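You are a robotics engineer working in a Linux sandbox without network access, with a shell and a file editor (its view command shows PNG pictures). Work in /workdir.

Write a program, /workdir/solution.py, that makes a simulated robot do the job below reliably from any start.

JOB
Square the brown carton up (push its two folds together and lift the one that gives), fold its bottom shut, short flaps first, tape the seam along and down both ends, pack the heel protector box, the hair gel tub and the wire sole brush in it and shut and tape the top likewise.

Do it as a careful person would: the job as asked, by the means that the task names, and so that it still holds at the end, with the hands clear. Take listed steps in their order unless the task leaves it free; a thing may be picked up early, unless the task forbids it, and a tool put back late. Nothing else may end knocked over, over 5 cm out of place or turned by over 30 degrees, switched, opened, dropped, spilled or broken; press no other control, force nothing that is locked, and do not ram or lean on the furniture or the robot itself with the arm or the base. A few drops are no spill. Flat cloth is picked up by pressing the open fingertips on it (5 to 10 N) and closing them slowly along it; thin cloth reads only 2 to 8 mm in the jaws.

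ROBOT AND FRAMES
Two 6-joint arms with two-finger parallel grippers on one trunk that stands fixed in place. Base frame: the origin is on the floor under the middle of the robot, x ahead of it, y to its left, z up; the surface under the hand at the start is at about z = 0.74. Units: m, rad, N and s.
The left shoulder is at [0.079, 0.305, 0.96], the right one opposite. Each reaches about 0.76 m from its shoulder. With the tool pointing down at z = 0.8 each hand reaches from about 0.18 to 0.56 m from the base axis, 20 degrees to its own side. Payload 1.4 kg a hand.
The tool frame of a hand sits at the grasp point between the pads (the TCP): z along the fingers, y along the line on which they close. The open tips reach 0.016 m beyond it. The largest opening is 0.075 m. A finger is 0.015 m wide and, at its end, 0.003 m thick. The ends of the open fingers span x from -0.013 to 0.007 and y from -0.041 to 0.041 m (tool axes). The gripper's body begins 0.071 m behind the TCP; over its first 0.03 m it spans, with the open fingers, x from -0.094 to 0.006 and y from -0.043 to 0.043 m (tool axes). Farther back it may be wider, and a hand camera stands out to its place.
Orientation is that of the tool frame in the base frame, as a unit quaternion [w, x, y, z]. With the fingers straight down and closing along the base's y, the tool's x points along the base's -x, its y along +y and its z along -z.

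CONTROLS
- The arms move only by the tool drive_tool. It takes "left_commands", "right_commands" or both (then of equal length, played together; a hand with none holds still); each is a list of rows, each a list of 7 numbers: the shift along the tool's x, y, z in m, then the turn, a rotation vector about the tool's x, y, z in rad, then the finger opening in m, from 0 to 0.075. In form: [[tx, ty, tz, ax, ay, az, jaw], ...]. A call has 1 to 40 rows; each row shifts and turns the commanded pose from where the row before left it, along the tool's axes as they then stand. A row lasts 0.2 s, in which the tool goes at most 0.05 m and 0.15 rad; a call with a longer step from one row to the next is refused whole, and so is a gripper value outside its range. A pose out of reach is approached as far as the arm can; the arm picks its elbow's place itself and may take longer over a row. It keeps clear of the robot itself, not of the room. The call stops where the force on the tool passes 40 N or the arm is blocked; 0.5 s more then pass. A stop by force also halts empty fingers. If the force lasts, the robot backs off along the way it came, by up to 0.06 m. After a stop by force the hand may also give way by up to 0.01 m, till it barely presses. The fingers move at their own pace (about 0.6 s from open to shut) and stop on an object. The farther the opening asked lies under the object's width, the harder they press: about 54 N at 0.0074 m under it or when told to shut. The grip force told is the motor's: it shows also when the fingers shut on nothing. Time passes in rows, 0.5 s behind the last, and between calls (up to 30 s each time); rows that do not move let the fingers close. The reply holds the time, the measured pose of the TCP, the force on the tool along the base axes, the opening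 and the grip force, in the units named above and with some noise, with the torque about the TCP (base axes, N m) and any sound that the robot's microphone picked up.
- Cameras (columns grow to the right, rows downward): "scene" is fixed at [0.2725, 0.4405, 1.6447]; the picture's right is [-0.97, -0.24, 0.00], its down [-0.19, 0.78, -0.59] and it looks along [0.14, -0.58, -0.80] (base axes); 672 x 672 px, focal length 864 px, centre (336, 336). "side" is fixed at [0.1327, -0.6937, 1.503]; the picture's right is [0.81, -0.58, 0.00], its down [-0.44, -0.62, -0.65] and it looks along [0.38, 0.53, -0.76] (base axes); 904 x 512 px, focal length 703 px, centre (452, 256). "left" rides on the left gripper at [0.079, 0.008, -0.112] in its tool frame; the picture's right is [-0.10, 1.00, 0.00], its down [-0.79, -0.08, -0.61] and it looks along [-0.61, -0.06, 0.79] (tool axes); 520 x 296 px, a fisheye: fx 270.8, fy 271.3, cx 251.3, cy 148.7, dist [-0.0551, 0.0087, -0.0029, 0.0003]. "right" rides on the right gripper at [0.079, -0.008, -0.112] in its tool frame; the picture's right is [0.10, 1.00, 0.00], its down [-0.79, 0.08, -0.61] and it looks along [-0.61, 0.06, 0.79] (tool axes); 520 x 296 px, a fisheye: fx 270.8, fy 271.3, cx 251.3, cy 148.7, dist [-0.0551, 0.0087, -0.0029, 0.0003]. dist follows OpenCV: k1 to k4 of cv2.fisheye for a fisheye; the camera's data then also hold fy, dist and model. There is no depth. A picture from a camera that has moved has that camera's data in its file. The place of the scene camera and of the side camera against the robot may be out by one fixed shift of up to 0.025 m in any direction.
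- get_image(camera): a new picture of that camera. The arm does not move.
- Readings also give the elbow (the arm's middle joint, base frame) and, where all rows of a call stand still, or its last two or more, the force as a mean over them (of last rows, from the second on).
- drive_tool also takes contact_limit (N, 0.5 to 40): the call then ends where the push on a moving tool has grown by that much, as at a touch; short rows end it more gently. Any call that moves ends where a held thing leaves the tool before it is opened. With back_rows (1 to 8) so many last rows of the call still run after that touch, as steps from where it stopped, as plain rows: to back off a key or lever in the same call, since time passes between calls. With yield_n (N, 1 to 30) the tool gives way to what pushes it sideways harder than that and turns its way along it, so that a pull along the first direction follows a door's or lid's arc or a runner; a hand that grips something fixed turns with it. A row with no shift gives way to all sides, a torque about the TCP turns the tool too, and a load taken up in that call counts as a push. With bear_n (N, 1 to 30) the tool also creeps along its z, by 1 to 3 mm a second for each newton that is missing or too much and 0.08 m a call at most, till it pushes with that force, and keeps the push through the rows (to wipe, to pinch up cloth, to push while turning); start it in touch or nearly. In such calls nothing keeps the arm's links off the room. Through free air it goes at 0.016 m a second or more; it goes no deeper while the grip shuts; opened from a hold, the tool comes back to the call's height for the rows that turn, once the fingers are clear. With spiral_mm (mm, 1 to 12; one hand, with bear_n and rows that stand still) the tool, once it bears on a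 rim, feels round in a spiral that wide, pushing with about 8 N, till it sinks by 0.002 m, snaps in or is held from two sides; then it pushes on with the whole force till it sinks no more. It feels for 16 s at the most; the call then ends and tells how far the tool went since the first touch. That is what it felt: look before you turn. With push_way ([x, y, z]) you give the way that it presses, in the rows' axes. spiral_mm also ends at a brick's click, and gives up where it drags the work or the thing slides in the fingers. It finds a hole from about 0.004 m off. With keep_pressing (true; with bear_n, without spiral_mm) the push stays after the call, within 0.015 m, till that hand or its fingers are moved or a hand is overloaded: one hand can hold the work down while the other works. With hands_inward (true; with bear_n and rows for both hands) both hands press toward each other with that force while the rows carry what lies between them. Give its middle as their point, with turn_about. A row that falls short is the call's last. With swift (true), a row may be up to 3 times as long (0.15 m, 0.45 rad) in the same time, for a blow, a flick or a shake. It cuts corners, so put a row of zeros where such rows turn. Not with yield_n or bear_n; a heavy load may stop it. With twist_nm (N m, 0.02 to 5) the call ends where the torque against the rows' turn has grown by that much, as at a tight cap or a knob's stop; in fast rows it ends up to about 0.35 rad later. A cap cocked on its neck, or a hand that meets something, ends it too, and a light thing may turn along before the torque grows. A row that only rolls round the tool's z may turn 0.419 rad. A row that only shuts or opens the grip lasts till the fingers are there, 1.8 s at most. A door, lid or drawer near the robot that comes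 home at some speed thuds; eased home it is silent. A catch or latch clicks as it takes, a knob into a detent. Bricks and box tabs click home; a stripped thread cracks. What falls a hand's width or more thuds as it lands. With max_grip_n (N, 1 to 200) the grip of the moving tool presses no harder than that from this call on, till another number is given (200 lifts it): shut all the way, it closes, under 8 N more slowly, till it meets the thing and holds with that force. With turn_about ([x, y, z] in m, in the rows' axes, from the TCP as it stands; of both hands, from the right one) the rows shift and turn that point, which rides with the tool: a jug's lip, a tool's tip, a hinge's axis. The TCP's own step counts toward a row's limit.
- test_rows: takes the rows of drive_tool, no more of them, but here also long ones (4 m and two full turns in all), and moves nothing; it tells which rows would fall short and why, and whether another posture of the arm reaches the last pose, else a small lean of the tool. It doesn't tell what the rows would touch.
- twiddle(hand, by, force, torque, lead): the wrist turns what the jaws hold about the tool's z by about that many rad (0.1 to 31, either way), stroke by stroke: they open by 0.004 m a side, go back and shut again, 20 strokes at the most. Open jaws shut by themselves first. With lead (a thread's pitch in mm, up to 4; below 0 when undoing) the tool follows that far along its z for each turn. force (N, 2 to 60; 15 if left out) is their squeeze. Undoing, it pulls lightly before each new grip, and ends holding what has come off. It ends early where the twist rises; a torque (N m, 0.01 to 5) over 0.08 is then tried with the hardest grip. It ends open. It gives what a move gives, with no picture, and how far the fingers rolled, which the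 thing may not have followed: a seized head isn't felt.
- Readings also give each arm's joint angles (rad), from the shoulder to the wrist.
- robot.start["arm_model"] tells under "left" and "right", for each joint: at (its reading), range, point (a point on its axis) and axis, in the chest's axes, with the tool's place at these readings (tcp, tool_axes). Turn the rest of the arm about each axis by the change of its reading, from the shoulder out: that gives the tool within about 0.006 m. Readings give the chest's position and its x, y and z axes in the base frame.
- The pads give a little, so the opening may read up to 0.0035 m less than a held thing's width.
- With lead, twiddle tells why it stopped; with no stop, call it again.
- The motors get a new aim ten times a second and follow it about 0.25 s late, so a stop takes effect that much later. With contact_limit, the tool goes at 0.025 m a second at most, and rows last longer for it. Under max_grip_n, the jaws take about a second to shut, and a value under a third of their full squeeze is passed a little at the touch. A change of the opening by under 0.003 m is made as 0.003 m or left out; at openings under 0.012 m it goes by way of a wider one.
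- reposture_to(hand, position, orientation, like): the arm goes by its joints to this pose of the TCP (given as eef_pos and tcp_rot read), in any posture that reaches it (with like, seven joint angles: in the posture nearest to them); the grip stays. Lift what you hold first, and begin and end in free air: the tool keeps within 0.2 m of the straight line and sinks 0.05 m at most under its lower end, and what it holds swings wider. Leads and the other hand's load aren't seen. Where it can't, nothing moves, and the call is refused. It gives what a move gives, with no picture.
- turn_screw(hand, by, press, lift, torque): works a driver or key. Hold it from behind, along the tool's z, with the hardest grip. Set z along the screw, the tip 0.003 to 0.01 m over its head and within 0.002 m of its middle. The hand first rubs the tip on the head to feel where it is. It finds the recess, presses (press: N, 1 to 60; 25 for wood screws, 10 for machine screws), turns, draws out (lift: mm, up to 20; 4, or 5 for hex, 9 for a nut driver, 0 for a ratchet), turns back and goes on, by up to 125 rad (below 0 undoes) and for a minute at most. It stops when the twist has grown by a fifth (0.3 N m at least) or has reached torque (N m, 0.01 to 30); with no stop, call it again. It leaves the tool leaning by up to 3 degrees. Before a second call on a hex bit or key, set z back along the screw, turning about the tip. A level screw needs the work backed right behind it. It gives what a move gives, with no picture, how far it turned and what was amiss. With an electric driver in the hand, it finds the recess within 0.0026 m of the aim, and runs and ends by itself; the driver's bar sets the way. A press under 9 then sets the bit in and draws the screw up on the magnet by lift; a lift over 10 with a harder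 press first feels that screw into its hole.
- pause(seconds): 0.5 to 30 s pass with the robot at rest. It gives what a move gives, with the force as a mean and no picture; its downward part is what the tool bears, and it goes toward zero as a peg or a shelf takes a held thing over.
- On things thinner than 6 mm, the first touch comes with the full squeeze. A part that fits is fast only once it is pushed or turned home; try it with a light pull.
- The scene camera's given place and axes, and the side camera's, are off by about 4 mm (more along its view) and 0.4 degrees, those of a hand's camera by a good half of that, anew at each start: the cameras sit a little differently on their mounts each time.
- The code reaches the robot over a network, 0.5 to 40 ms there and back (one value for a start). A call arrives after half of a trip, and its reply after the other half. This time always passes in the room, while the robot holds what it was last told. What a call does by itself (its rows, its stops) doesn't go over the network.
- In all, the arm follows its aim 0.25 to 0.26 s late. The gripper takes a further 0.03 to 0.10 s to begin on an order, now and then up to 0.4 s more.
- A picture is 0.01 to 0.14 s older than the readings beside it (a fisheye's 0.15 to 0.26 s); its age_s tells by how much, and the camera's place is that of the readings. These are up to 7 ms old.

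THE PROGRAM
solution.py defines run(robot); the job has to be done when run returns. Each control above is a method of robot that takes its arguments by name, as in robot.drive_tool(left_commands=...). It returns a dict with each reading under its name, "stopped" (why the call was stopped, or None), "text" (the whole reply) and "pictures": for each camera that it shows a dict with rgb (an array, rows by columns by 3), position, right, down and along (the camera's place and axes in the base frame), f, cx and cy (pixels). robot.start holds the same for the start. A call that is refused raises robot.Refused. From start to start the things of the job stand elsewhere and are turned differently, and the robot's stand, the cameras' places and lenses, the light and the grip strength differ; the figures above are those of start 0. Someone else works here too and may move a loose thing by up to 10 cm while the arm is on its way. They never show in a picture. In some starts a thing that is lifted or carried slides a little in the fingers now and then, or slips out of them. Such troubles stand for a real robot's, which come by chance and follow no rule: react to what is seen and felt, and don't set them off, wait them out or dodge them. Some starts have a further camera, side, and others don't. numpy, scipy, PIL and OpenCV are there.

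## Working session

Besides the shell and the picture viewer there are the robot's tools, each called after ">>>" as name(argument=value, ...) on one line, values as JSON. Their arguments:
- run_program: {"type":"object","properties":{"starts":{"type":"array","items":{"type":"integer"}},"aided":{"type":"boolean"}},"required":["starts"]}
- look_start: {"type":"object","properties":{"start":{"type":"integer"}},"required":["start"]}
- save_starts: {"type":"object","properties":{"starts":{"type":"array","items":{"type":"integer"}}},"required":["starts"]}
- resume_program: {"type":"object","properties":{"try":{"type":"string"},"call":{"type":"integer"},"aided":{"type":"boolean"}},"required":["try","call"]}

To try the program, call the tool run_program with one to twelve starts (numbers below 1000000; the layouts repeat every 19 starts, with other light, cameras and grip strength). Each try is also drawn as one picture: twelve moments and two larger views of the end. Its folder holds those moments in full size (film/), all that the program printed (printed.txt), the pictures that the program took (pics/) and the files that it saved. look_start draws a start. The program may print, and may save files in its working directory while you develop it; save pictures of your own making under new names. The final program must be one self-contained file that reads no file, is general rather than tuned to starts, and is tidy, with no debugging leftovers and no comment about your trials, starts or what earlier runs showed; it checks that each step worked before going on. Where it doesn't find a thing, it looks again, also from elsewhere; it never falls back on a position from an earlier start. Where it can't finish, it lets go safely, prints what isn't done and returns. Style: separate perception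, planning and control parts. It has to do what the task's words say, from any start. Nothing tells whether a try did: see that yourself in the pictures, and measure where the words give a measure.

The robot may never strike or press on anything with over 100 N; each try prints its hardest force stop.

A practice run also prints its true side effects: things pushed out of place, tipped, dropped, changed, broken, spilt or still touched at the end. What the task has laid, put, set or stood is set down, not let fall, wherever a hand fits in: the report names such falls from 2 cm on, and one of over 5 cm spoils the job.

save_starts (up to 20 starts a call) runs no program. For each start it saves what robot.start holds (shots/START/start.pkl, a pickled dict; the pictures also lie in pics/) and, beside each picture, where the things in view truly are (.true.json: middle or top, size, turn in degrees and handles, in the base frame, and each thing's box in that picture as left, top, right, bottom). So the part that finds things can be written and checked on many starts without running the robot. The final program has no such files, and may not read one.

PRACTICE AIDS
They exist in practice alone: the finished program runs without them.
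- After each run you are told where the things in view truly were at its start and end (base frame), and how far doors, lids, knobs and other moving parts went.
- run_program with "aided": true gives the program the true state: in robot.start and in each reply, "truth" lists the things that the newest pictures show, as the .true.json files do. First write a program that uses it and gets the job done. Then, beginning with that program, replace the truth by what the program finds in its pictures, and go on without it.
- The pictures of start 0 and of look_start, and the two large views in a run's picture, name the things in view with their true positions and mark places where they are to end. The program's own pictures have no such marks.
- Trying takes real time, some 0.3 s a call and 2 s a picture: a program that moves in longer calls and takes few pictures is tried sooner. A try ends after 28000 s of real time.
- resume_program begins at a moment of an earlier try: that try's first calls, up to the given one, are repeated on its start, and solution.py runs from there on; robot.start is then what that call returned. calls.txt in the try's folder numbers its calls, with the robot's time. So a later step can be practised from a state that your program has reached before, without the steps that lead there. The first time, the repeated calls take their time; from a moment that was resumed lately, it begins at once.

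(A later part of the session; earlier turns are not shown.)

```bash
cd /workdir && cat src/d1_steps.py
```

```text
# =============================================================================
# The job, step by step
# =============================================================================

# Where both arms can do the work: x, y and yaw.
TIPPING_PLACE = (0.46, -0.22, -70 * DEG)
GAUGES = (0.005, 0.008, 0.003)  # openings of the hand that lifts the fold, as they are tried
TAPE_TINT = 0.25  # tape is at least so much deeper in colour than the card
GUN_PLACE = pose((0.39, -0.655, Gun.level), rot(Z * 24 * DEG))


def first_plan(plans, excuse):
    """The first of some tuples that ends with a path."""
    plan = next((plan for plan in plans if plan[-1]), None)
    if plan is None:
        raise OutOfReach(excuse)
    return plan


class Job(Hands):
    def __init__(self, rig, eye):
        super().__init__(rig, eye)
        self.surveyed, self.torn, self.squeezes, self.sealed, self.places, self.stowed = False, False, 0, 0, {}, set()

    @property
    def place(self):
        """Where the open end of the carton is worked on."""
        if self.sealed not in self.places:
            blocks = self.eye.blocks(but=[good.name for good in GOODS if self.sealed])
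            self.places[self.sealed] = shutting_place(self.left, self.right, self.sealed, blocks)
            DBG('place', I(self.places[self.sealed] * (1000, 1000, 1 / DEG)))
        return self.places[self.sealed]

    def survey(self):
        """Find all things. Each hand looks at the carton first, which shows how its wrist truly stands."""
        eye = self.eye
        self.park()
        eye.look((), ["carton"])
        for arm, name, beside in ((self.left, TUB.name, LOOKOUTS[1]), (self.right, "gun", LOOKOUTS[2])):
            for target, guess in (("carton", LOOKOUTS[0]), (name, beside)):
                self.view(arm, eye.frame(target)[:3, 3] if eye.knows(target) else vec(*guess, TABLE), eye.NAMES)
        for name in eye.NAMES:
            if name != "board" and not eye.knows(name):
                self.find(name)
        self.surveyed = True

    # ----- squaring the carton up

    def slide(self, place):
        """Drag the flat carton nearer to where it can be squared."""
        rig, blocks = self.rig, self.eye.blocks()
        goal, _ = first_plan(((goal, plan_slide(*rig.arms, self.carton, goal, blocks))
                              for goal in slides_toward(self.carton, place)), "the hands cannot drag the carton on")
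        paths = self.reach("carton", lambda: plan_slide(*rig.arms, self.carton, goal, self.eye.blocks()), SHUT, SHUT)
        DBG('slide to', cs(goal))
        rig.follow(part(paths, 1, 3), speed=0.06)
        self.eye.expect(goal)
        rig.follow(part(paths, 3, 6), speed=0.08)
        rig.creep(part(paths, 6, 7), most=8)
        for arm in rig.arms:
            arm.trim = np.zeros(6)
        rig.follow(part(paths, 7), speed=0.08)
        self.inspect(goal, self.right)
        SHOW('slid')

    def squeeze(self, gauge):
        """Push the two folds together, lift the one that gives, and bend the sleeve over till it stays square."""
        left, right, rig = self.left, self.right, self.rig
        paths = self.reach("carton", lambda: plan_squeeze(left, right, self.carton, self.eye.blocks(), gauge), SHUT, gauge)
        sheet, u = self.carton, self.carton.frame[:3, 0]
        for i in range(1, 11):
            rig.follow(part(paths, i, i + 1), speed=0.06)
        if math.dist(apply(left.pose, TIP), apply(right.pose, TIP)) > math.dist(apply(left.aim, TIP), apply(right.aim, TIP)) + 0.012:
            rig.follow({arm: [arm.pose, path[0]] for arm, path in paths.items()}, speed=0.06)
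            self.squeezes += 1
            raise Trouble("no fold gives")
        self.eye.expect(Carton.lying(*sheet.foot, 5 * DEG))
        for i in range(11, 15):
            rig.follow(part(paths, i, i + 1), speed=0.06)
        rig.move(right, paths[right][15])
        rig.move(left, left.aim, shifted(paths[left][0][0], Z * 0.03 - u * 0.06), speed=0.1)
        for stage in paths[right][16:-2]:
            rig.move(right, stage, speed=0.06)
        rig.grip(right, 0.02)  # the fold may have caught between the fingers
        rig.move(right, *paths[right][-2:], speed=0.08)
        self.inspect(self.carton, right)
        SHOW('squared')

    def square_up(self):
        arms, blocks = self.rig.arms, self.eye.blocks()
        place = squaring_place(*arms, self.carton, blocks)
        if self.carton.flat and (amiss(self.carton.frame, place.frame) > 0.04 or not plan_squeeze(*arms, self.carton, blocks, 0.005)):
            self.slide(place)
        else:
            self.squeeze(GAUGES[self.squeezes % len(GAUGES)])

    # ----- moving the carton

    def carry(self, x, y, yaw):
        """Take the carton by a long flap and stand it at a place, or near to that."""
        rig, blocks = self.rig, self.eye.blocks()
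        if not self.carton.upright:
            self.eye.expect(self.carton.on_near_wall())
        goals = [self.carton.standing(x + ahead, y + aside, yaw + turn * DEG)
                 for turn in (0, -12, 12, -25) for ahead, aside in ((0, 0), (0.03, 0), (0, -0.03))]
        arm, goal, _ = first_plan(((arm, goal, plan_carry(arm, self.carton, goal.frame, blocks, self.waiting(arm)))
                                   for goal in goals for arm in rig.arms[::-1]), "no hand can carry the carton on")
        DBG('carry', arm.side, cs(goal), arm.note)
        self.park(rig.other(arm))
        path = self.reach("carton", lambda: {arm: plan_carry(arm, self.carton, goal.frame, blocks, self.waiting(arm))}, PINCH_JAW)[arm]
        rig.move(arm, *path[1:3], speed=0.06)
        self.pinch(arm)
        rig.move(arm, path[3], speed=0.08, spin=0.4)
        self.eye.expect(goal)
        rig.settle(arm, 1)
        rig.move(arm, *path[4:-2], speed=0.1, spin=0.5)
        rig.settle(arm)
        rig.move(arm, path[-2], speed=0.05)
        rig.grip(arm, 0.03)
        rig.move(arm, path[-1], speed=0.08)
        self.inspect(goal, arm)
        SHOW('carried')

    def nudge(self, place):
        """Push the standing carton nearer to a place."""
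        rig, blocks = self.rig, self.eye.blocks()
        arm, push, _ = first_plan(((arm, push, plan_nudge(arm, self.carton, *push, blocks, self.waiting(arm)))
                                   for push in pushes_toward(self.carton, *place) for arm in rig.arms), "no hand can push the carton on")
        DBG('nudge', arm.side, push, cs(pushed(self.carton, *push)))
        self.park(rig.other(arm))
        path = self.reach("carton", lambda: {arm: plan_nudge(arm, self.carton, *push, blocks, self.waiting(arm))}, SHUT)[arm]
        rig.move(arm, *path[1:], speed=0.05)
        self.inspect(pushed(self.carton, *push), arm)
        SHOW('nudged')

    def in_place(self, step):
        """Do a step at the open end of the standing carton, or else bring the carton to where that can be done."""
        if not self.carton.upright:
            return self.carry(*self.place)
        self.eye.expect(self.carton.facing(self.place[2]))
        try:
            step()
        except OutOfReach as trouble:
            WHERE(trouble)
            if amiss(self.carton.frame, self.carton.standing(*self.place).frame) < 0.008:
                raise
            self.let_go()
            if self.carton.flaps[1].max() < 25 * DEG:
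                self.carry(*self.place)
            else:
                self.nudge(self.place)

    def tip_over(self):
        """Lay the carton, which stands with its taped end up, on its far side, or else push it to where that can be done."""
        rig, blocks = self.rig, self.eye.blocks()
        goals = [self.carton.moved(Carton.lying(x, y, yaw * DEG).flipped().frame)
                 for yaw in (-100, -90) for x in (0.42, 0.45) for y in (-0.22, -0.26)]
        goal = next((goal for goal in goals if plan_clasp(*rig.arms, self.carton, goal.frame, blocks)), None)
        if goal is None:
            return self.nudge(TIPPING_PLACE)
        DBG('clasp', cs(goal), self.left.note, self.right.note)
        paths = self.reach("carton", lambda: plan_clasp(*rig.arms, self.carton, goal.frame, blocks), OPEN, OPEN)
        rig.follow(part(paths, 1, 3), speed=0.08)
        for i in range(3, 13):
            rig.follow(part(paths, i, i + 1), speed=0.06, spin=0.4)
        self.eye.expect(goal)
        rig.follow(part(paths, 13), speed=0.06)
        self.inspect(goal, self.right)
        SHOW('tipped')

    def turn_over(self):
        taped_end_first = self.carton if 1 in self.carton.taped else self.carton.flipped()
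        if taped_end_first.frame[2, 2] > 0.7:
            self.eye.expect(taped_end_first.facing(TIPPING_PLACE[2]))
            return self.tip_over()
        self.eye.expect(taped_end_first.flipped())
        if not self.carton.upright:
            self.carry(*self.place)

    # ----- the flaps

    def work_in(self, arm, path, steady):
        """Fold a short flap along a path while the other hand keeps to its stage.

        Where the flap's corner jams on a long flap the hand eases off, and the sleeve then slips square.
        """
        rig = self.rig
        for before, stage in zip(path, path[1:]):
            way = unit(stage[0][:3, 3] - before[0][:3, 3])
            for _ in range(5):
                stopped = rig.creep({arm: [stage], rig.other(arm): [steady]}, most=13, tries=3, near=0.009)
                if not stopped and arm.lag @ way < 0.013:
                    break
                SHOW('jam')
                arm.trim = np.zeros(6)
                rig.move(arm, shifted(arm.aim, -arm.lag - unit(arm.lag + 1e-6 * Z) * 0.006), speed=0.08)
            else:
                raise Trouble("a short flap jams")

    def brace(self):
        """Bring the sleeve to its place with both hands and leave it square in the right one. Returns the rest of that hand's path."""
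        left, right, rig, goal = self.left, self.right, self.rig, self.carton.standing(*self.place)
        paths = self.reach("carton", lambda: plan_brace(left, right, self.carton, goal.frame, self.eye.blocks()), PINCH_JAW, 0.03)
        rig.follow(part(paths, 1, 3), speed=0.06)
        self.pinch(left, right)
        SHOW('both')
        rig.follow(part(paths, 3, 4), speed=0.06, spin=0.4)
        rig.creep(part(paths, 4, 5), most=5, near=0.003, tries=2)
        SHOW('sheared')
        rig.creep(part(paths, 5, 6), most=5, near=0.003, tries=2)
        SHOW('square')
        rig.follow(part(paths, 6, 9), speed=0.06, spin=0.4)
        SHOW('turned')
        rig.grip(left, PINCH_JAW)
        left.trim = np.zeros(6)
        rig.move(left, paths[left][9], speed=0.1)
        self.glance(goal.sheared(goal.frame, 3 * DEG).folded({RIGHT: BRACING}))
        SHOW('braced')
        return paths[right][8:]

    def crease_left_flap(self):
        """Bend the left flap so far over that it stays down, while the right hand keeps the sleeve square."""
        left, right, rig = self.left, self.right, self.rig
        brace = self.brace()
        crease = plan_crease(left, self.carton, LEFT, self.eye.blocks(), *(right.claim([stage], 0.004) for stage in brace[:2]))
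        self.approach({left: crease}, CREASE_JAW)
        rig.move(left, crease[1], speed=0.1)
        self.work_in(left, crease[1:8], brace[0])
        right.trim = np.zeros(6)
        rig.move(right, brace[1], speed=0.08, spin=0.5)
        rig.creep({left: crease[8:10]}, most=12, near=0.008)
        rig.grip(left, 0.023)
        SHOW('pinched %.4f' % left.width)
        rig.grip(left, 0.052)
        left.trim = np.zeros(6)
        rig.move(left, crease[10], speed=0.15)
        rig.move(right, brace[2], speed=0.08, spin=0.5)
        rig.grip(right, 0.03)
        rig.move(right, brace[3], speed=0.08)
        self.inspect(self.carton.folded({LEFT: 85 * DEG, RIGHT: 15 * DEG}), left)
        SHOW('creased')

    def take_long_flap(self, side):
        left, rig = self.left, self.rig
        self.park(self.right)
        roll = self.reach("carton", lambda: {left: plan_roll(left, self.carton, side, self.eye.blocks())}, 0.036)[left]
        rig.move(left, roll[1], speed=0.08)
        self.pinch(left)
        rig.move(left, roll[2], spin=0.5)
        return roll

    def roll_long_flap(self, side, roll):
        left, rig = self.left, self.rig
        left.trim = np.zeros(6)
        self.eye.expect(self.carton.folded({side: SPRUNG}))
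        rig.move(left, *roll[3:8], roll[7], roll[7], *roll[8:10], speed=0.1, spin=0.5)
        rig.grip(left, 0.016)
        rig.move(left, roll[10], speed=0.08)

    def fold_right_flap(self):
        """Fold the right flap in and keep it down with the near flap."""
        left, right, rig = self.left, self.right, self.rig
        roll = self.take_long_flap(NEAR)
        self.glance(self.carton.folded({NEAR: 0}))
        tuck = plan_tuck(right, self.carton, self.eye.blocks(), left.claim(), left.claim(roll[3:], 0.016))
        self.approach({right: tuck}, SHUT)
        rig.move(right, tuck[1], speed=0.1)
        self.work_in(right, tuck[1:9], roll[2])
        self.eye.expect(self.carton.folded({RIGHT: 85 * DEG}))
        self.roll_long_flap(NEAR, roll)
        right.trim = np.zeros(6)
        rig.move(right, tuck[-1], speed=0.12)
        self.inspect(self.carton, left)
        SHOW('trapped')

    def fold_long_flap(self, side):
        self.roll_long_flap(side, self.take_long_flap(side))
        self.inspect(self.carton, self.left)
        SHOW('rolled')

    def shut(self):
        """Do what is next at the open end of the standing carton."""
        for name in filter(self.eye.packed, FALLEN):
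            self.eye.forget(name)
        if 1 in self.carton.taped and self.tape_is_on() and not self.torn:
            self.sealed += 1
            return
        angles = self.carton.flaps[1] / DEG
        if angles[LEFT] < 70 and angles[NEAR] < 20:
            self.crease_left_flap()
        elif angles[RIGHT] < 70:
            self.fold_right_flap()
        elif min(angles[NEAR], angles[FAR]) < 29:
            self.fold_long_flap(NEAR if angles[NEAR] < 29 else FAR)
        else:
            self.tape()

    # ----- the tape

    def plan_gun(self, grips, goal=None):
        space = around(self.eye.blocks(but=("gun",)), self.carton, claim=self.waiting(self.right))
        frame = self.eye.frame("gun")
        return plan_transfer(self.right, grips, frame, frame if goal is None else goal, space, OPEN)

    def gun_at(self, place):
        return self.eye.knows("gun") and amiss(self.eye.frame("gun"), place) < 0.04

    def move_gun(self, goal):
        if not self.eye.knows("gun") or self.eye.lost("gun"):
            self.find("gun")
        self.put(self.right, self.take(self.right, Gun, lambda: self.plan_gun(Gun.CARRYING, goal))[3:])

    def clamp(self):
        """Hold both long flaps down with the left hand."""
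        left, rig = self.left, self.rig
        path = self.reach("carton", lambda: {left: plan_clamp(left, self.carton, self.eye.blocks())}, OPEN)[left]
        for stage, (_, jaw) in zip(path[1:], CLAMPING[1:]):
            rig.creep({left: [stage]}, most=22, jaws={left: [OPEN if 1 in self.carton.taped else jaw]}, near=0.004, tries=2, strain=LIGHT_STRAIN)
        firmly = (path[-1][0], -Z * 4)
        rig.move(left, firmly, firmly, firmly, path[-1], strain=LIGHT_STRAIN)
        self.glance(self.carton.folded(dict.fromkeys(range(4), 90 * DEG)))
        SHOW('clamp')
        if not self.carton.shut:
            raise Trouble("the long flaps are not held down")

    def draw_gun(self, moments):
        """Lead the roller through some moments, and correct the hold by where the last of them was felt."""
        right, load = self.right, self.bear(self.right)
        right.point = apply(load.hold, Gun.ROLLER)
        for stage in plan_taping(self.carton, load.hold, moments):
            self.rig.creep({right: [stage]}, most=10, tries=2, speed=0.05)
        if right.push.any():
            way = unit(right.push)
            short = way * (way @ (apply(right.aim, right.point) - apply(right.pose, right.point)))
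            DBG('felt', I(short, 1000))
            load.hold = inverse(right.pose) @ shifted(right.pose @ load.hold, short)

    def cut_tape(self):
        """Tip the gun till its blade is heard to cut."""
        right, load = self.right, self.bear(self.right)
        right.point = apply(load.hold, Gun.ROLLER)
        for stage in plan_taping(self.carton, load.hold, CUTTING):
            if self.rig.sounds[-1:] != ["snap"]:
                self.rig.creep({right: [stage]}, tries=1, speed=0.05)
        if self.rig.sounds[-1:] != ["snap"]:
            raise Trouble("the tape is not cut")

    def tape(self):
        """Run the gun up one end, along the seam and down the other end. The left hand holds the carton at both ends."""
        left, right, rig = self.left, self.right, self.rig
        if not self.eye.knows("gun") or self.eye.lost("gun") or not self.plan_gun(Gun.TAPING):
            return self.move_gun(GUN_PLACE)
        if not can_tape(right, self.carton, inverse(Gun.TAPING[0])) or not plan_clamp(left, self.carton, self.eye.blocks()):
            raise OutOfReach("the carton cannot be taped where it stands")
        self.take(right, Gun, lambda: self.plan_gun(Gun.TAPING))
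        self.clamp()
        self.approach({right: plan_taping(self.carton, self.bear(right).hold, UP_AND_ON)}, None)
        self.bear(right, look=True)
        self.torn, rig.sounds = True, []
        self.draw_gun(UP_AND_ON)
        left.trim, u = np.zeros(6), self.carton.frame[:3, 0]
        rig.move(left, shifted(left.pose, Z * 0.03 - u * 0.03), shifted(left.pose, Z * 0.06 - u * 0.1), speed=0.1)
        self.park(left)
        self.draw_gun(ALONG)
        self.glance(self.carton.with_tape())
        self.draw_gun(OVER)
        claim = right.claim(plan_taping(self.carton, self.loads[right].hold, OVER[-1:] + DOWN + CUTTING[:-1]), Gun.girth)
        steady = self.approach({left: plan_steady(left, self.carton, self.eye.blocks(), claim)}, SHUT)[left]
        rig.creep({left: steady[1:]}, tries=2)
        self.draw_gun(DOWN[:-1])
        self.torn = "snap" in rig.sounds
        self.draw_gun(DOWN[-1:])
        self.cut_tape()
        right.trim = left.trim = np.zeros(6)
        rig.move(right, shifted(right.aim, -u * 0.03), speed=0.06)
        rig.move(left, steady[0], speed=0.1)
        self.park(left)
        self.put(right)
        SHOW('taped')

    def tape_is_on(self):
        """Whether the tape is seen to lie along the seam and down both ends."""
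        self.inspect(self.carton, self.right)
        tints = [self.eye.tint(frame) for frame in self.carton.way_of_tape()]
        if any(tint < TAPE_TINT for tint in tints[:3] if tint is not None):
            DBG('tints', tints)
            self.inspect(self.carton.without_tape(), self.left)
            return False
        for leg, arm in zip((-2, -1), self.rig.arms):
            frame = self.carton.way_of_tape()[leg]
            if (tints[leg] or 0) < TAPE_TINT:
                self.view(arm, frame[:3, 3], wall=frame[:3, 2])
                tints[leg] = self.eye.tint(self.carton.way_of_tape()[leg])
        DBG('tints', [t and round(float(t), 2) for t in tints])
        return all(tint >= TAPE_TINT for tint in tints if tint is not None)

    # ----- the goods

    def packed(self, name):
        return self.eye.packed(name) and (name in self.stowed or self.eye.seen(name))

    def plan_fetch(self, good):
        space = around(self.eye.blocks(but=(good.name, "board")), self.carton, claim=self.waiting(self.right), floors=[self.eye.board])
        return plan_fetch(self.right, good, self.eye.frame(good.name), space)

    def relay(self, good):
        """Put a good down where the right hand can take it as it has to."""
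        eye = self.eye

        def plan(giver):
            return plan_relay(giver, self.right, good, eye.frame(good.name), eye.board, eye.blocks(but=(good.name, "board")), self.carton)

        arm, _ = first_plan(((arm, plan(arm)) for arm in self.rig.arms), "no hand can take the " + good.name)
        self.put(arm, self.take(arm, good, partial(plan, arm))[3:])
        DBG('relayed', good.name, I(eye.frame(good.name)[:3, 3], 1000))

    def find_good(self, name):
        """Look for a good on the table and, if it is nowhere there, for a glimpse of it in the carton."""
        try:
            self.find(name)
        except Trouble:
            self.view(self.right, self.carton.frame[:3, 3])
            if not self.eye.glimpse(name):
                raise
            self.stowed.add(name)

    def stow(self, good):
        """Lower the good in the right hand to its slot in the carton, till it is borne."""
        right, rig = self.right, self.rig
        stow = self.reach("carton", lambda: {right: plan_stow(right, self.carton, good)}, None)[right]
        self.bear(right, look=True)
        rig.creep({right: stow[1:4]}, most=6, tries=2, near=0.003)
        for stage in stow[4:]:
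            rig.move(right, stage, speed=0.05)
            if right.lag[2] < -0.007 or "leant" in rig.reply["text"]:
                rig.move(right, shifted(right.aim, -Z * min(0, right.lag[2] + 0.002)))
                break
        DBG('release', I(apply(inverse(self.carton.frame), apply(right.pose, TIP)), 1000), I(right.lag, 1000))
        self.release(right, right.width + 0.014)
        self.stowed.add(good.name)
        rig.move(right, *stow[3::-1], speed=0.08)
        right.trim = np.zeros(6)

    def pack(self, name):
        if not self.eye.knows(name) or self.eye.lost(name) or self.eye.packed(name):
            return self.find_good(name)
        good = self.eye.kind(name)
        if not plan_stow(self.right, self.carton, good):
            raise OutOfReach("the hand does not get into the carton")
        if not self.plan_fetch(good):
            return self.relay(good)
        self.take(self.right, good, lambda: self.plan_fetch(good))
        self.stow(good)
        self.inspect(self.carton, self.right)
        GOOD(good)

    # ----- the whole

    def tasks(self):
        """Each part of the job: its words, the test of whether it is done, the step that brings it on, and how often at most."""
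        yield "finding the things", lambda: self.surveyed, self.survey, 2
        yield "laying the tape gun ready", partial(self.gun_at, GUN_PLACE), partial(self.move_gun, GUN_PLACE), 4
        yield "squaring the carton up", lambda: abs(self.carton.skew) < 25 * DEG, self.square_up, 12
        yield "shutting and taping the bottom", lambda: self.sealed == 1, partial(self.in_place, self.shut), 16
        yield "turning the carton over", lambda: -1 in self.carton.taped and self.carton.frame[2, 2] > 0.7, self.turn_over, 12
        for good in GOODS:
            yield "packing the " + good.name, partial(self.packed, good.name), partial(self.in_place, partial(self.pack, good.name)), 10
        yield "shutting and taping the top", lambda: self.sealed == 2, partial(self.in_place, self.shut), 16
        yield "putting the tape gun back", lambda: self.gun_at(self.homes["gun"]), lambda: self.move_gun(self.homes["gun"]), 3

    def do(self):
        """Work through the job and leave the hands clear. Returns the words of the parts that are not done."""
        left_over = list(self.tasks())
        del left_over[:SKIP()]
        while left_over and self.achieve(*left_over[0][1:]):
            print("Done:", left_over.pop(0)[0])
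            PASSED()
        try:
            self.let_go()
        except Trouble as trouble:
            print("The hands could not be parked:", trouble)
        return [task[0] for task in left_over]
```

```bash
cd /workdir && cat src/b9_plans.py
```

```text
# =============================================================================
# Planning: how to hold the hand
# =============================================================================

def spread_turns():
    """Tool axes spread evenly over all ways in which the fingers point down or level."""
    out = []
    for slant in np.arange(0, 100, 9) * DEG:
        for heading in np.linspace(0, 2 * math.pi, max(1, round(36 * math.sin(slant))), endpoint=False):
            lean = rot(vec(math.sin(heading), -math.cos(heading), 0) * slant)
            out += [lean @ hand(roll) for roll in np.arange(-180, 180, 15) * DEG]
    return np.array(out)


TURNS = spread_turns()
TIP = vec(-0.003, 0, 0.016)  # the middle of the ends of the fingers
CAMERA = vec(0.079, 0, -0.112)
OPEN, SHUT, PINCH_JAW = 0.075, 0.0, 0.05
ALL = object()


def turns_about(y, slants=np.arange(-90, 91, 5) * DEG):
    """Tool axes for fingers that close along a level line, either way round."""
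    return np.concatenate([rot(np.outer(slants, y)) @ axes(-Z, y * sign) for sign in (1, -1)])


def touching(point, normal, turns, jaw=0.0):
    """Tool poses whose fingertips just touch a face over one of its points."""
    proud = np.abs(normal @ turns)[..., :2] @ vec(0.007, jaw / 2 + 0.003)
    return pose(point + proud[..., None] * normal - turns @ TIP, turns)


class Stage:
    """One moment of a move: the poses to choose from, the push to exert and what stands round the arm."""

    def __init__(self, poses, space, push=np.zeros(3)):
        self.poses, self.space, self.push = poses, space, push


def choose(arm, stages, jaw, cost=0.0, least=0.0):
    """The pick among the stages' poses that leaves most reach and room, as a path; None where there is none."""
    margin = np.min([arm.kin.margin(s.poses) for s in stages], 0)
    able = np.flatnonzero((margin > 0.05) & np.isfinite(cost))
    if not len(able):
        return None
    margin = np.min([arm.margin(s.poses[able], s.push) for s in stages], 0)
    score = np.where(margin > 0.05, 3 * np.minimum(margin, 0.3), -np.inf) - np.broadcast_to(cost, len(stages[0].poses))[able]
    order = np.argsort(-score)[:2000]
    able, score, held = able[order], score[order], arm.held(jaw)
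    room = np.min([s.space.room(arm.body, held, *arm.give(s.poses[able], s.push)) for s in stages], 0)
    score = np.where(room >= least, score + 75 * np.minimum(room, 0.02), -np.inf)
    best = int(score.argmax())
    arm.note = (round(float(margin[order][best]), 2), round(float(room[best]), 4), round(float(room.max()), 4))
    return [(s.poses[able[best]], s.push) for s in stages] if np.isfinite(score[best]) else None


def around(blocks, carton=None, touched=(), claim=None, floors=()):
    """The blocks, the trunk and the carton as obstacles; fingertips may touch the table, the floors and the panels named."""
    panels = carton.panels() if carton else {}
    touched = panels if touched is ALL else touched
    return Obstacles([*blocks, *TRUNK, *(b for k, b in panels.items() if k not in touched)], claim,
                     [TABLE_TOP, *floors, *(panels[k] for k in touched)])


def clearance(carton, blocks):
    """How far the carton's panels stay from the blocks."""
    grid = np.array([(x, 0, z) for x in (-1, -0.5, 0, 0.5, 1) for z in (-1, 0, 1)])
    points = np.vstack([apply(panel.frame, grid * panel.half) for panel in carton.panels().values()])
    return Obstacles(blocks).distances(np.column_stack([points, np.zeros(len(points))])).min() if blocks else np.inf


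def passes(carton, frames, blocks):
    """Whether the carton keeps clear of the blocks on its way through the frames."""
    return min(clearance(carton.moved(T), blocks) for T in frames) >= min(0.008, clearance(carton, blocks) - 0.001)


def each(choices, turns):
    """Every one of the choices with every one of the turns, as two arrays of equal length."""
    choices = np.asarray(choices, float)
    return np.repeat(choices, len(turns), 0), np.tile(turns, (len(choices), 1, 1))


def facing(target, heading, slant, distance, askance):
    """The tool pose from which the hand's camera sees a point, clear of the fingers, at a slant from straight down."""
    turn = hand(heading + askance, slant - 21 * DEG)
    sight = hand(heading, slant)[:, 2]
    return pose(target - sight * distance - turn @ CAMERA, turn)


def plan_withdrawal(arm, space):
    """A short path that draws the hand back along its fingers, or as nearly so as reach and room allow."""
    back = -arm.pose[:3, 2]
    ways = unit(back + vec(0 * Z, Z / 2, Z, 3 * Z, Z + X, Z - X, Z + Y, Z - Y, 0.9 * Z - back))
    return choose(arm, [Stage(shifted(arm.pose, ways * far), space) for far in (0.03, 0.06)], arm.jaw, 1 - ways @ back, -1)


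def plan_lookout(arm, target, blocks, claim, wall=None):
    """A pose for a close look at a point: from above, or at a slant if the point is on a wall with that normal."""
    ahead = math.atan2(*(target - arm.kin.base)[1::-1])
    heading, best = (ahead, 22 * DEG) if wall is None else (math.atan2(-wall[1], -wall[0]), 50 * DEG)
    aside, slant, distance = (a.ravel() for a in np.meshgrid(np.arange(-45, 46, 15) * DEG, best + np.arange(-12, 29, 8) * DEG, (0.33, 0.37, 0.42, 0.47)))
    askance = np.clip(wrap(ahead - heading), -40 * DEG, 40 * DEG)
    poses = np.array([facing(target, *choice, askance) for choice in zip(heading + aside, slant, distance)])
    cost = 0.6 * np.abs(aside) + np.abs(slant - best) + 3 * np.abs(distance - 0.33 - (target[2] - TABLE))
    cost += 5 * np.maximum(poses[:, 0, 3] - 0.52, 0)
    return choose(arm, [Stage(poses, around(blocks, claim=claim))], OPEN, cost, 0.025)


# =============================================================================
# Planning: squaring the carton and moving it
# =============================================================================

SQUEEZES = np.array([(2, 8), (3, 16), (5, 20), (9, 20), (14, 20), (20, 18), (28, 16), (38, 14), (50, 11), (65, 9), (80, 8),
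                     (92, 6), (102, 3)]) * (DEG, 1)  # opening of the sleeve, and the push between its folds
SQUARING_PLACE = vec(0.435, -0.195, -99 * DEG)  # x, y and yaw
OVERBEND = np.array([105, 115, 125, 135, 141]) * DEG


def amiss(frame, goal):
    """How far a frame is from a goal, turn included."""
    far, turn = gap(frame, goal)
    return far + 0.2 * turn


def slides_toward(sheet, goal):
    """Places for the flat carton that are nearer to a goal, the best first."""
    turn = gap(sheet.frame, goal.frame)[1]
    frames = [shifted(blend(sheet.frame, goal.frame, share), (x, y, 0)) for share in np.array([1, 0.7, 0.45]) * min(1, 1 / max(turn, 1e-6))
              for x in (0, -0.025, 0.025) for y in (0, -0.025, 0.025, -0.06)]
    return [sheet.moved(T) for T in sorted(frames, key=lambda T: amiss(T, goal.frame))
            if amiss(T, goal.frame) < 0.75 * amiss(sheet.frame, goal.frame)]


def plan_slide(left, right, sheet, goal, blocks):
    """Paths for two fingertips that press on the flat carton and drag it to another place.

    The fingers stand nearly upright on it, for their outer edges do not grip.
    """
    spots = np.array([(x, 0.007, z) for x in (-0.13, -0.065, 0, 0.065, 0.13) for z in (-0.085, 0, 0.085)])
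    places = [sheet.moved(blend(sheet.frame, goal.frame, s)) for s in np.linspace(0, 1, 5)]
    if not passes(sheet, [place.frame for place in places], blocks):
        return None
    paths, pivot = {}, None
    for arm, outward in ((left, Y), (right, -Y)):
        spot, turns = each(spots, TURNS[(TURNS[:, 2, 2] < -0.75) & (np.abs(TURNS[:, 2, 1]) < 0.18)])
        cost = 3 + 3 * turns[:, 2, 2] + 2 * np.abs(turns[:, 2, 1]) - 4 * (spot @ (sheet.frame[:3, :3] + goal.frame[:3, :3]).T) @ outward
        if pivot is not None:
            cost = np.where(np.linalg.norm(spot - pivot, axis=1) > 0.16, cost, np.inf)
        claims = [left.claim([stage], SHUT) for stage in paths[left]] if paths else [None] * 9
        moments = [(places[0], 0.035, 0), (places[0], 0, 0), *((c, 0, 8) for c in places), (goal, 0, 0), (goal, 0.035, 0)]
        paths[arm] = choose(arm, [Stage(touching(apply(c.frame, spot) + Z * h, Z, turns), around(blocks, c, ALL, claim), -Z * push)
                                  for (c, h, push), claim in zip(moments, claims)], SHUT, cost, 0.004)
        if paths[arm] is None:
            return None
        pivot = apply(inverse(sheet.frame), apply(paths[arm][1][0], TIP))
    return paths


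def plan_squeeze(left, right, sheet, blocks, gauge, least=0.0):
    """Paths that push the folds together: the left fingertip stays on the table and the right one lifts its fold.

    A fold gives only if it is pushed at the height of its crease. Both hands lean outward with one finger on the table,
    so that the edge of the other finger is at that height; gauge is the opening of the right hand for this. The right
    one goes on alone till the sleeve is bent so far over that it springs back to square, and then lets it come up.
    """
    u = sheet.frame[:3, 0]
    v = np.cross(Z, u)
    near_fold = vec(*sheet.foot[:2], TABLE + Carton.CARD) - u * Carton.LENGTH / 2
    yaws, signs = np.tile(np.arange(-24, 25, 4) * DEG, 2), np.repeat([1, -1], 13)

    def wall(opening):
        return u * math.cos(opening) + Z * math.sin(opening)

    def diagonal(opening):
        return u * Carton.LENGTH + wall(opening) * Carton.WIDTH

    def stage(edge, slant, jaw, opening, push):
        turns = rot(np.outer(yaws, Z)) @ rot(v * slant) @ axes(-Z, np.outer(signs, u))
        to_edge = TIP - np.sign(slant) * np.outer(signs, Y) * (jaw / 2 + 0.003)
        back = np.sign(slant) * np.outer(0.007 * np.abs(np.sin(yaws)), u)
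        sleeve = Carton.lying(*sheet.foot, math.pi / 2 - opening)
        return Stage(pose(edge + back - (turns @ to_edge[..., None])[..., 0], turns), around(blocks, sleeve, ALL), push)

    def far_stage(opening, push, offset=0.0):
        slant = np.interp(opening, (50 * DEG, 135 * DEG), (35 * DEG, 12 * DEG))
        return stage(near_fold + diagonal(opening) + offset, slant, gauge, opening, push)

    first, lean = SQUEEZES[0, 0] if sheet.flat else math.pi / 2 - sheet.skew, 33 * DEG
    squeezes = np.column_stack([np.maximum(SQUEEZES[:, 0], first), np.where(SQUEEZES[:, 0] < first, 4, SQUEEZES[:, 1])])
    stages = [stage(near_fold + Z * h - u * 0.016, -lean, SHUT, first, -Z * push) for h, push in ((0.04, 0), (0, 3))]
    stages += [stage(near_fold, -lean, SHUT, min(a, 85 * DEG), unit(diagonal(a)) @ u * u * push - Z * 3) for a, push in squeezes]
    near = choose(left, stages, SHUT, np.abs(yaws), least)
    stages = [far_stage(first, -Z * push * sheet.flat, Z * h + u * 0.016) for h, push in ((0.04, 0), (0, 3))]
    stages += [far_stage(a, -unit(diagonal(a)) * push - Z * 3 * (a == SQUEEZES[0, 0])) for a, push in squeezes]
    stages += [far_stage(a, -wall(a) * 6 + np.cross(wall(a), v) * 4.5) for a in OVERBEND]
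    stages += [far_stage(a * DEG, -wall(a * DEG) * push, Z * h) for a, push, h in ((120, 3, 0), (105, 0, 0.004), (95, 0, 0.04))]
    far = choose(right, stages, gauge, np.abs(yaws), least)
    return None if near is None or far is None else {left: near, right: far}


def squaring_place(left, right, sheet, blocks):
    """The flat carton at the place nearest to the best one where the hands have room to square it."""
    best = Carton.lying(*SQUARING_PLACE, sheet.skew)
    places = [Carton.lying(*(SQUARING_PLACE + vec(x, y, yaw * DEG)), sheet.skew)
              for x in (0, -0.015, 0.015, 0.03) for y in (0, 0.015, -0.015, 0.03, -0.03, -0.045) for yaw in (0, -6, 6)]
    places.sort(key=lambda place: amiss(place.frame, best.frame))
    return next((place for least in (0.01, 0.004) for place in places
                 if clearance(place, blocks) > 1.5 * least and plan_squeeze(left, right, place, blocks, 0.005, least)), best)


def pinches(offsets):
    """Ways to pinch a flap over its free edge, in the flap's frame, and how far along the edge each of them is."""
    slants = np.arange(-75, 76, 5) * DEG
    inward = np.outer(np.sin(slants), X) - np.outer(np.cos(slants), Z)
    along, turns = each(offsets, np.concatenate([axes(inward, Y), axes(inward, -Y)]))
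    return along, pose(np.outer(along, X) + vec(0, Carton.CARD / 2, 0.048), turns)


def at_flap(carton, side, poses, blocks, claim, push=0.0):
    """A stage at which the fingers hold a flap, or are about to."""
    solid = [panel for key, panel in carton.panels().items() if key != (side, 1)]
    return Stage(poses, around(blocks + solid, claim=claim), -Z * push)


def closing_in(carton, side, pinch, bend):
    """Tool poses on the way to a pinch that bends a flap: back from its edge, astride of that, and where the fingers shut."""
    bent = carton.flap(side, 1, carton.flaps[1][side] + bend)
    astride = bent @ pose(Y * 0.052 * math.sin(bend)) @ pinch
    return astride @ pose(-Z * 0.05), astride, bent @ pinch


def plan_carry(arm, carton, goal, blocks, claim):
    """A path for a hand that pinches a long flap at the +z end, lifts the carton, turns it and sets it down.

    The hand cannot be held level near the table, so it comes to the flap of a lying carton at a slant and bends it up.
    """
    lying = not carton.upright
    places = [blend(carton.frame, goal, s) for s in np.linspace(0.2 * lying, 1, 7)]
    places = [shifted(T, Z * max(0.025 - carton.moved(T).height, (TABLE + 0.15 - T[2, 3]) * lying)) for T in places]
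    places.append(shifted(goal, -Z * 0.003))
    if not passes(carton, places, blocks):
        return None
    along, pinch = pinches(np.arange(-0.06, 0.061, 0.02))
    for side in (FAR,) if lying else (FAR, NEAR):
        stages = [at_flap(carton, side, poses, blocks, claim) for poses in closing_in(carton, side, pinch, -18 * DEG * lying)]
        for there, back in [(carton.moved(T), 0) for T in places] + [(carton.moved(places[-1]), 0.05)]:
            stages.append(at_flap(there, side, there.flap(side, 1) @ pinch @ pose(-Z * back), blocks, claim))
        path = choose(arm, stages, PINCH_JAW, 6 * np.abs(along) + 0.5 * np.abs(pinch[:, 0, 2]), 0.002)
        if path:
            return path
    return None


def pushed(carton, side, aside, distance):
    """The standing carton after a push on a wall, so far from the wall's middle along its x."""
    wall = carton.wall(side)
    swing = -aside / 0.0078
    turn = swing * distance / (1 + abs(swing * aside))
    pivot = carton.frame[:3, 3] + wall[:3, 0] / swing
    return carton.moved(turn_about(pivot, Z * turn) @ carton.frame)


def pushes_toward(carton, x, y, yaw):
    """The pushes that bring the standing carton nearer to a place, the best first."""
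    goal = carton.standing(x, y, yaw).frame
    pushes = [(side, share * carton.span(side), distance) for side in (LEFT, NEAR, RIGHT)
              for share in (-0.37, -0.15, 0.15, 0.37) for distance in np.arange(0.015, 0.11, 0.015)]
    rated = sorted((amiss(pushed(carton, *push).frame, goal), push) for push in pushes)
    return [push for left_over, push in rated if left_over < amiss(carton.frame, goal)]
< truncated lines 272-337 >
...a, pinch, 7) for a in np.linspace(0, 82 * DEG, 6)[1:]]
    moments += [(66 * DEG, pinch, 4), (42 * DEG, pinch, 0), (42 * DEG, back, 0)]
    stages = []
    for angle, grip, push in moments:
        state = carton.folded({**SHORTS_IN, side: angle})
        solid = [panel for key, panel in state.panels().items() if key not in ((side, 1), (side, 0), (LEFT, 1), (LEFT, 0))]
        stages.append(Stage(state.flap(side, 1) @ grip, around(blocks + solid), -Z * push))
    return choose(arm, stages, 0.01, 2 * np.tile(np.abs(slants - 85 * DEG), 2), 0.004)


def plan_brace(left, right, carton, goal, blocks):
    """Paths for two hands that pinch the short flaps, bring the standing sleeve to a place and shear it square.

    The right one then turns its flap part way in, where it keeps the sleeve square, and later lets it come back. It
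    slants far to the near side, to leave room for the other one.
    """
    halfway = carton.sheared(shifted(blend(carton.frame, goal, 0.5), Z * 0.003), carton.skew / 2)
    sheared, square = carton.sheared(shifted(goal, Z * 0.002), -7 * DEG), carton.sheared(goal, 0)
    if not passes(carton, [halfway.frame, goal], blocks):
        return None

    def stages(side, pinch, bend, then, claims):
        angle = carton.flaps[1][side] + bend
        moments = [(halfway, angle, 0, 0), (sheared, angle, 0, 0), (square, angle, 0, 2), *((square, *moment) for moment in then)]
        moments = [(carton, poses, 0) for poses in closing_in(carton, side, pinch, bend)] + [
            (state, state.flap(side, 1, angle) @ shifted(pinch, Z * back), push) for state, angle, back, push in moments]
        return [at_flap(state, side, poses, blocks, claim, push) for (state, poses, push), claim in zip(moments, claims)]

    first = carton.flaps[1][RIGHT]
    then = [(a, 0, 2) for a in np.linspace(first, max(first, BRACING), 4)[1:]] + [(15 * DEG, *rest) for rest in ((0, 4), (0, 0), (0.05, 0))]
    choices = stages(RIGHT, pinches([0.025 * np.sign(carton.flap(RIGHT, 1)[:3, 0] @ carton.frame[:3, 1])])[1], 0, then, [None] * 12)
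    brace = choose(right, choices, 0.02, 10 * np.abs(choices[5].poses[:, :3, 2] @ goal[:3, 1] - 0.8))
    if brace is None:
        return None
    claims, (along, pinch) = [right.claim([stage], 0.004) for stage in brace[:9] + brace[8:9]], pinches((-0.02, 0, 0.02))
    for angle in (-24 * DEG, -32 * DEG):
        then = [(angle, 0, 2)] * 3 + [(angle, 0.04, 0)]
        hold = choose(left, stages(LEFT, pinch, angle - carton.flaps[1][LEFT], then, claims), PINCH_JAW, 5 * np.abs(along) + np.abs(pinch[:, 0, 2]))
        if hold:
            return {left: hold, right: brace}
    return None


def plan_crease(arm, carton, side, blocks, early, late):
    """A path for open fingers that fold a short flap in and then pinch it against its wall, so that it stays down.

    One finger leads the flap and the other ends up outside the wall. The claims of the other arm are given for the time
    till the flap is level and for the time after.
    """
    wall, f = carton.wall(side), carton.frame[:3, 1]
    out = wall[:3, 1]
    turns = np.array([rot(out * pitch) @ rot(np.cross(Z, out) * lean) @ axes(-Z, out * sign) for sign in (1, -1)
                      for pitch in np.arange(-50, 51, 5) * DEG for lean in np.arange(5, 26, 5) * DEG])
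    aside, turns = each(np.arange(-0.02, 0.031, 0.01), turns)
    inward = -turns[:, :, 1] * np.sign(turns[:, :, 1] @ out)[:, None]

    def stage(angle, point, finger, claim):
        state = carton.folded({side: angle})
        poses = pose(point + np.outer(aside, f) - inward * finger - turns @ TIP, turns)
        return Stage(poses, around(blocks, state, [(side, 1)], claim))

    angles = np.linspace(min(carton.flaps[1][side], 90 * DEG), 90 * DEG, 6)
    stages = [stage(a, apply(carton.flap(side, 1, a), (0, Carton.CARD + off, 0.05)), CREASE_JAW / 2 + 0.004, early)
              for a, off in zip([angles[0], *angles], [0.016] + [0] * 6)]
    for angle, depth in ((110, 0.025), (130, 0.046), (130, -0.08)):
        stages.append(stage(angle * DEG, apply(wall, (0, -0.011, Carton.HINGE[0] - depth)), 0.0, late))
    stages.insert(0, Stage(shifted(stages[0].poses, Z * 0.03 + out * 0.01), stages[0].space))
    return choose(arm, stages, CREASE_JAW, 10 * np.abs(aside) + 2 * np.abs(inward[:, 2] - 0.25), -0.006)


def plan_tuck(arm, carton, blocks, early, late):
    """A path for a fingertip that folds the right flap in and keeps it down while the near flap is turned over it.

    The claims of the other arm are given for the time before and the time after the short flap is down.
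    """
    aside, turns = each((0.015, 0.025), TURNS[TURNS[:, 2, 2] < -0.6])

    def stage(angle, off, near, claim):
        state = carton.folded({RIGHT: angle, NEAR: near})
        flap = state.flap(RIGHT, 1)
        share = np.clip(angle / (80 * DEG), 0, 1)
        point = apply(flap, (0, Carton.CARD + off, 0.047)) + np.outer(share * aside, carton.frame[:3, 1])
        return Stage(touching(point, flap[:3, 1], turns), around(blocks, state, [(RIGHT, 1)], claim))

    angles = np.linspace(min(carton.flaps[1][RIGHT], 80 * DEG), 102 * DEG, 7)
    stages = [stage(a, off, 0, early) for a, off in zip([angles[0], *angles], [0.018] + [0] * 7)]
    stages += [stage(angles[-1], 0, near * DEG, late) for near in (45, 80)]
    stages.append(Stage(shifted(stages[-1].poses, Z * 0.08), stages[-1].space))
    stages.insert(0, Stage(shifted(stages[0].poses, Z * 0.03 + carton.frame[:3, 0] * 0.01), stages[0].space))
    facing = -turns[:, :, 2] @ carton.flap(RIGHT, 1, angles[0])[:3, 1]
    return choose(arm, stages, SHUT, np.where(facing > 0.05, 1 + turns[:, 2, 2], np.inf), -0.002)


CLAMPING = [(0.075, OPEN), (0.035, OPEN), (0.025, 0.058), (0.014, 0.038), (0.005, 0.027), (-0.002, 0.027)]  # height, opening


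def plan_clamp(arm, carton, blocks):
    """A path for open fingers that come down on both long flaps and draw together as these shut."""
    u, f = carton.frame[:3, 0], carton.frame[:3, 1]
    turns = turns_about(f)
    shut = around(blocks, carton.folded(dict.fromkeys(range(4), 90 * DEG)), ALL)
    seam = apply(carton.frame, (-0.06, 0, Carton.HINGE[1] + Carton.CARD))
    stages = [Stage(touching(seam + Z * height, Z, turns), shut) for height, _ in CLAMPING]
    stages.append(Stage(stages[-1].poses, shut, -Z * 14))
    path = choose(arm, stages, 0.06, 2 * np.abs(turns[:, :, 2] @ u - 0.65))
    return path and path[:-1]


# =============================================================================
# Planning: taping
# =============================================================================

_END, _TOP = Carton.LENGTH / 2 + Carton.CARD + Gun.RADIUS, Carton.HINGE[1] + Carton.CARD + Gun.RADIUS
# The roller's x and z on the carton, the gun's tilt in degrees, and its push along x and downward.
# The tape tears where it spans more than about 0.05 m without being pressed on.
UP_AND_ON = [(_END + 0.03, 0, 0, 0, 0), (_END, 0, 0, 0, 0), *((_END - 0.005, z, 0, -5, 0) for z in (0, 0.016, 0.032, 0.044)),
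             (_END - 0.005, _TOP - 0.005, 0, -2, 0), (0.082, _TOP + 0.001, 7, 0, 0), (0.076, _TOP, 9, 0, 6),
             *((x, _TOP, 12, 0, 8) for x in (0.065, 0.04, 0.01))]
ALONG = [(x, _TOP, tilt, 0, 8) for x, tilt in ((-0.015, 22), (-0.04, 33), (-0.06, 44), (-0.08, 55))]
OVER = [(-0.097, _TOP, 58, 0, 5), (-0.115, _TOP - 0.002, 60, 0, 1), (-_END - 0.01, 0.04, 62, 0, 0), (-_END - 0.006, 0.024, 62, 0, 0)]
DOWN = [(-_END, z, 62, 5, 0) for z in (0.024, 0.014, 0.005)]
CUTTING = [(-_END, 0.005, tilt, 2, 0) for tilt in (52, 44, 36, 28, 20)]


def plan_taping(carton, hold, moments):
    """The path of the hand for some moments of the taping; hold is the gun's frame in the hand's."""
    u = carton.frame[:3, 0]
    path = []
    for x, z, tilt, along, down in moments:
        turn = rot(np.cross(u, Z) * tilt * DEG) @ np.column_stack([-Z, u, np.cross(u, Z)])
        path.append((pose(apply(carton.frame, (x, 0, z)) - turn @ Gun.ROLLER, turn) @ inverse(hold), u * along - Z * down))
    return path


def can_tape(arm, carton, hold):
    """Whether the hand reaches all of the way."""
    return min(arm.margin(*stage) for stage in plan_taping(carton, hold, UP_AND_ON + ALONG + OVER + DOWN + CUTTING[:-1])) > 0.03


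def plan_steady(arm, carton, blocks, claim):
    """A path for a fingertip that presses the shut carton on the table, beside the tape."""
    spot, turns = each([(x, y, Carton.HINGE[1] + Carton.CARD) for x in (-0.03, 0, 0.03, 0.06) for y in (0, 0.035)], TURNS[::2])
    space = around(blocks, carton, ALL, claim)
    stages = [Stage(touching(apply(carton.frame, spot) + Z * h, Z, turns), space, -Z * push) for h, push in ((0.03, 0), (0, 0), (0, 13))]
    return choose(arm, stages, SHUT, 1.5 * (1 + turns[:, 2, 2]), 0.004)


SHUTTING_PLACES = vec(0.44, -0.21, -56 * DEG), vec(0.47, -0.22, -55 * DEG)  # x, y and yaw for the bottom and for the top


def can_shut(left, right, carton, blocks):
    """Whether the hands can do all that has to be done at the open end of the carton where it stands."""
    creased = carton.folded({LEFT: 85 * DEG})
    if not (can_tape(right, carton, inverse(Gun.TAPING[0])) and plan_clamp(left, carton, blocks)
            and plan_roll(left, creased.folded({NEAR: SPRUNG}), FAR, blocks)):
        return False
    roll, brace = plan_roll(left, creased, NEAR, blocks), plan_brace(left, right, carton, carton.frame, blocks)
    return bool(roll and brace and plan_crease(left, carton.folded({LEFT: -12 * DEG, RIGHT: BRACING}), LEFT, blocks,
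                                               *(right.claim([stage], 0.004) for stage in brace[right][8:10]))
                and plan_tuck(right, creased, blocks, left.claim(roll[2:3], 0.004), left.claim(roll[3:], 0.016))
                and all(plan_stow(right, carton, good) for good in GOODS if carton.taped))


def shutting_place(left, right, sealed, blocks):
    """The place nearest to the best one where the carton can be shut once so many of its ends are sealed."""
    carton, best = Carton(np.eye(4)), SHUTTING_PLACES[sealed]
    carton = carton.with_tape().flipped() if sealed else carton
    changes = [vec(x, y, yaw * DEG) for x in (0, 0.015, -0.015, 0.03) for y in (0, -0.02, 0.02) for yaw in (0, 5, -5)]
    places = [best + change for change in sorted(changes, key=lambda change: np.linalg.norm(change * (1, 1, 0.2)))]
    return next((place for place in places if can_shut(left, right, carton.standing(*place), blocks)), best)


# =============================================================================
# Planning: taking things and setting them down
# =============================================================================

STOWING_TILT = 12
SAFE_FROM_EDGE = 0.365  # nearer to the robot than this there may be no table


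def taking(grips, space):
    """The stages in which a thing is taken at one of the tool poses and lifted."""
    return [Stage(T, space) for T in (grips @ pose(-Z * 0.07), grips, shifted(grips, Z * 0.04))]


def plan_transfer(arm, grips, start, goal, space, jaw, cost=0.0):
    """The stages of taking a thing by one of the grips, followed by those of the same grip at the goal."""
    return choose(arm, taking(start @ grips, space) + taking(goal @ grips, space), jaw, cost, 0.002)


def good_grips(point, tilts, leans=(0,)):
    """Grips across a good at a point, with the hand's camera toward its +x and raised by the tilts (degrees)."""
    turns = np.array([rot(X * lean * DEG) @ hand(math.pi) @ rot(Y * tilt * DEG) for tilt in tilts for lean in leans])
    return pose(point - turns @ TIP, turns)


def plan_stow(arm, carton, good):
    """A path that lowers a good to its slot in the carton.

    The hand only just fits between the short flaps: tilted, with its camera over the one that is nearer to the slot.
    """
    yaws, end = np.arange(-8, 9, 2) * DEG, np.sign(good.slot[0])
    floor = Carton.CARD - Carton.HINGE[1] + good.grip[2]
    space = around([], carton, [(side, -1) for side in range(4)])
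    entering = [((0.05 * end, y, floor + height), lean * DEG) for y, height, lean in ((0.004, 0.19, 16), (0.008, 0.135, 10), (0.005, 0.09, 4))]
    moments = entering + [((*good.slot, floor + height), good.lean) for height in (0.045, 0.03, 0.018, 0.008, 0)]
    stages = [Stage(carton.frame @ pose(place, rot(X * lean) @ rot(np.outer(yaws + math.pi * (end < 0), Z)))
                    @ good_grips(np.zeros(3), [STOWING_TILT]), space) for place, lean in moments]
    return choose(arm, stages, good.size[1], 8 * np.abs(yaws), -0.02)


def fetching_grips(good):
    """The grips by which a good can be stowed, and what speaks against each."""
    grips = good_grips(good.grip, STOWING_TILT + np.array([-6, 0, 6]), (-12, -6, 0, 6, 12))
    cost = 5 * np.abs(grips[:, 2, 0] - math.sin(STOWING_TILT * DEG)) + 5 * np.abs(grips[:, 2, 1])
    return (good.alike[:, None] @ grips).reshape(-1, 4, 4), np.tile(cost, len(good.alike))


def plan_fetch(arm, good, frame, space):
    grips, cost = fetching_grips(good)
    return choose(arm, taking(frame @ grips, space), good.jaw, cost, 0.002)


def plan_relay(giver, taker, good, frame, board, blocks, carton):
    """A transfer by which one hand puts a good down within reach of the other."""
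    places = np.array([pose((x, y, TABLE), rot(Z * yaw)) for x in np.arange(0.31, 0.53, 0.03) for y in np.arange(-0.09, 0.2, 0.03)
                       for yaw in np.arange(0, 360, 20) * DEG])
    outline = np.array([(x, y, 0.004, 0) for x in (-0.5, -0.25, 0, 0.25, 0.5) for y in (-0.5, 0.5)]) * (*good.size[:2], 1, 1)
    on_board = (np.abs(placed(inverse(board.frame) @ places, outline)[..., :2]) < board.half[:2] - 0.006).all((1, 2))
    places[on_board, 2, 3] += 2 * board.half[2]
    clear = [Obstacles(these).distances(placed(places, outline)).min((1, 2)) for these in ([*blocks, *carton.panels().values()], [board])]
    places = places[(clear[0] > 0.025) & (on_board | (clear[1] > 0.015) & (places[:, 0, 3] > SAFE_FROM_EDGE))]
    space = around(blocks, carton, floors=[board])
    grips, cost = fetching_grips(good)
    poses = places[:, None] @ grips[cost < 0.01][::max(1, len(good.alike) // 4)]
    margin = np.min([taker.kin.margin(stage.poses) for stage in taking(poses, space)], 0)
    roomy = space.room(taker.body, taker.held(good.jaw), taker.kin.joints(poses)) > 0.002
    margin = np.where(roomy, margin, 0).max(1)
    places, margin = places[margin > 0.2], margin[margin > 0.2]
    grips = (good.alike[::max(1, len(good.alike) // 8), None] @ good_grips(good.grip * Z, range(-40, 41, 10), range(-20, 21, 10))).reshape(-1, 4, 4)
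    grips = grips[np.min([giver.kin.margin(stage.poses) for stage in taking(frame @ grips, space)], 0) > 0.05]
    which, grips = each(range(len(places)), grips)
    which = which.astype(int)
    cost = 2 + 2 * grips[:, 2, 2] + 3 * np.abs(grips[:, 2, 1]) - 3 * np.minimum(margin[which], 0.4)
    return plan_transfer(giver, grips, frame, places[which], space, good.jaw, cost) if len(which) else None
```

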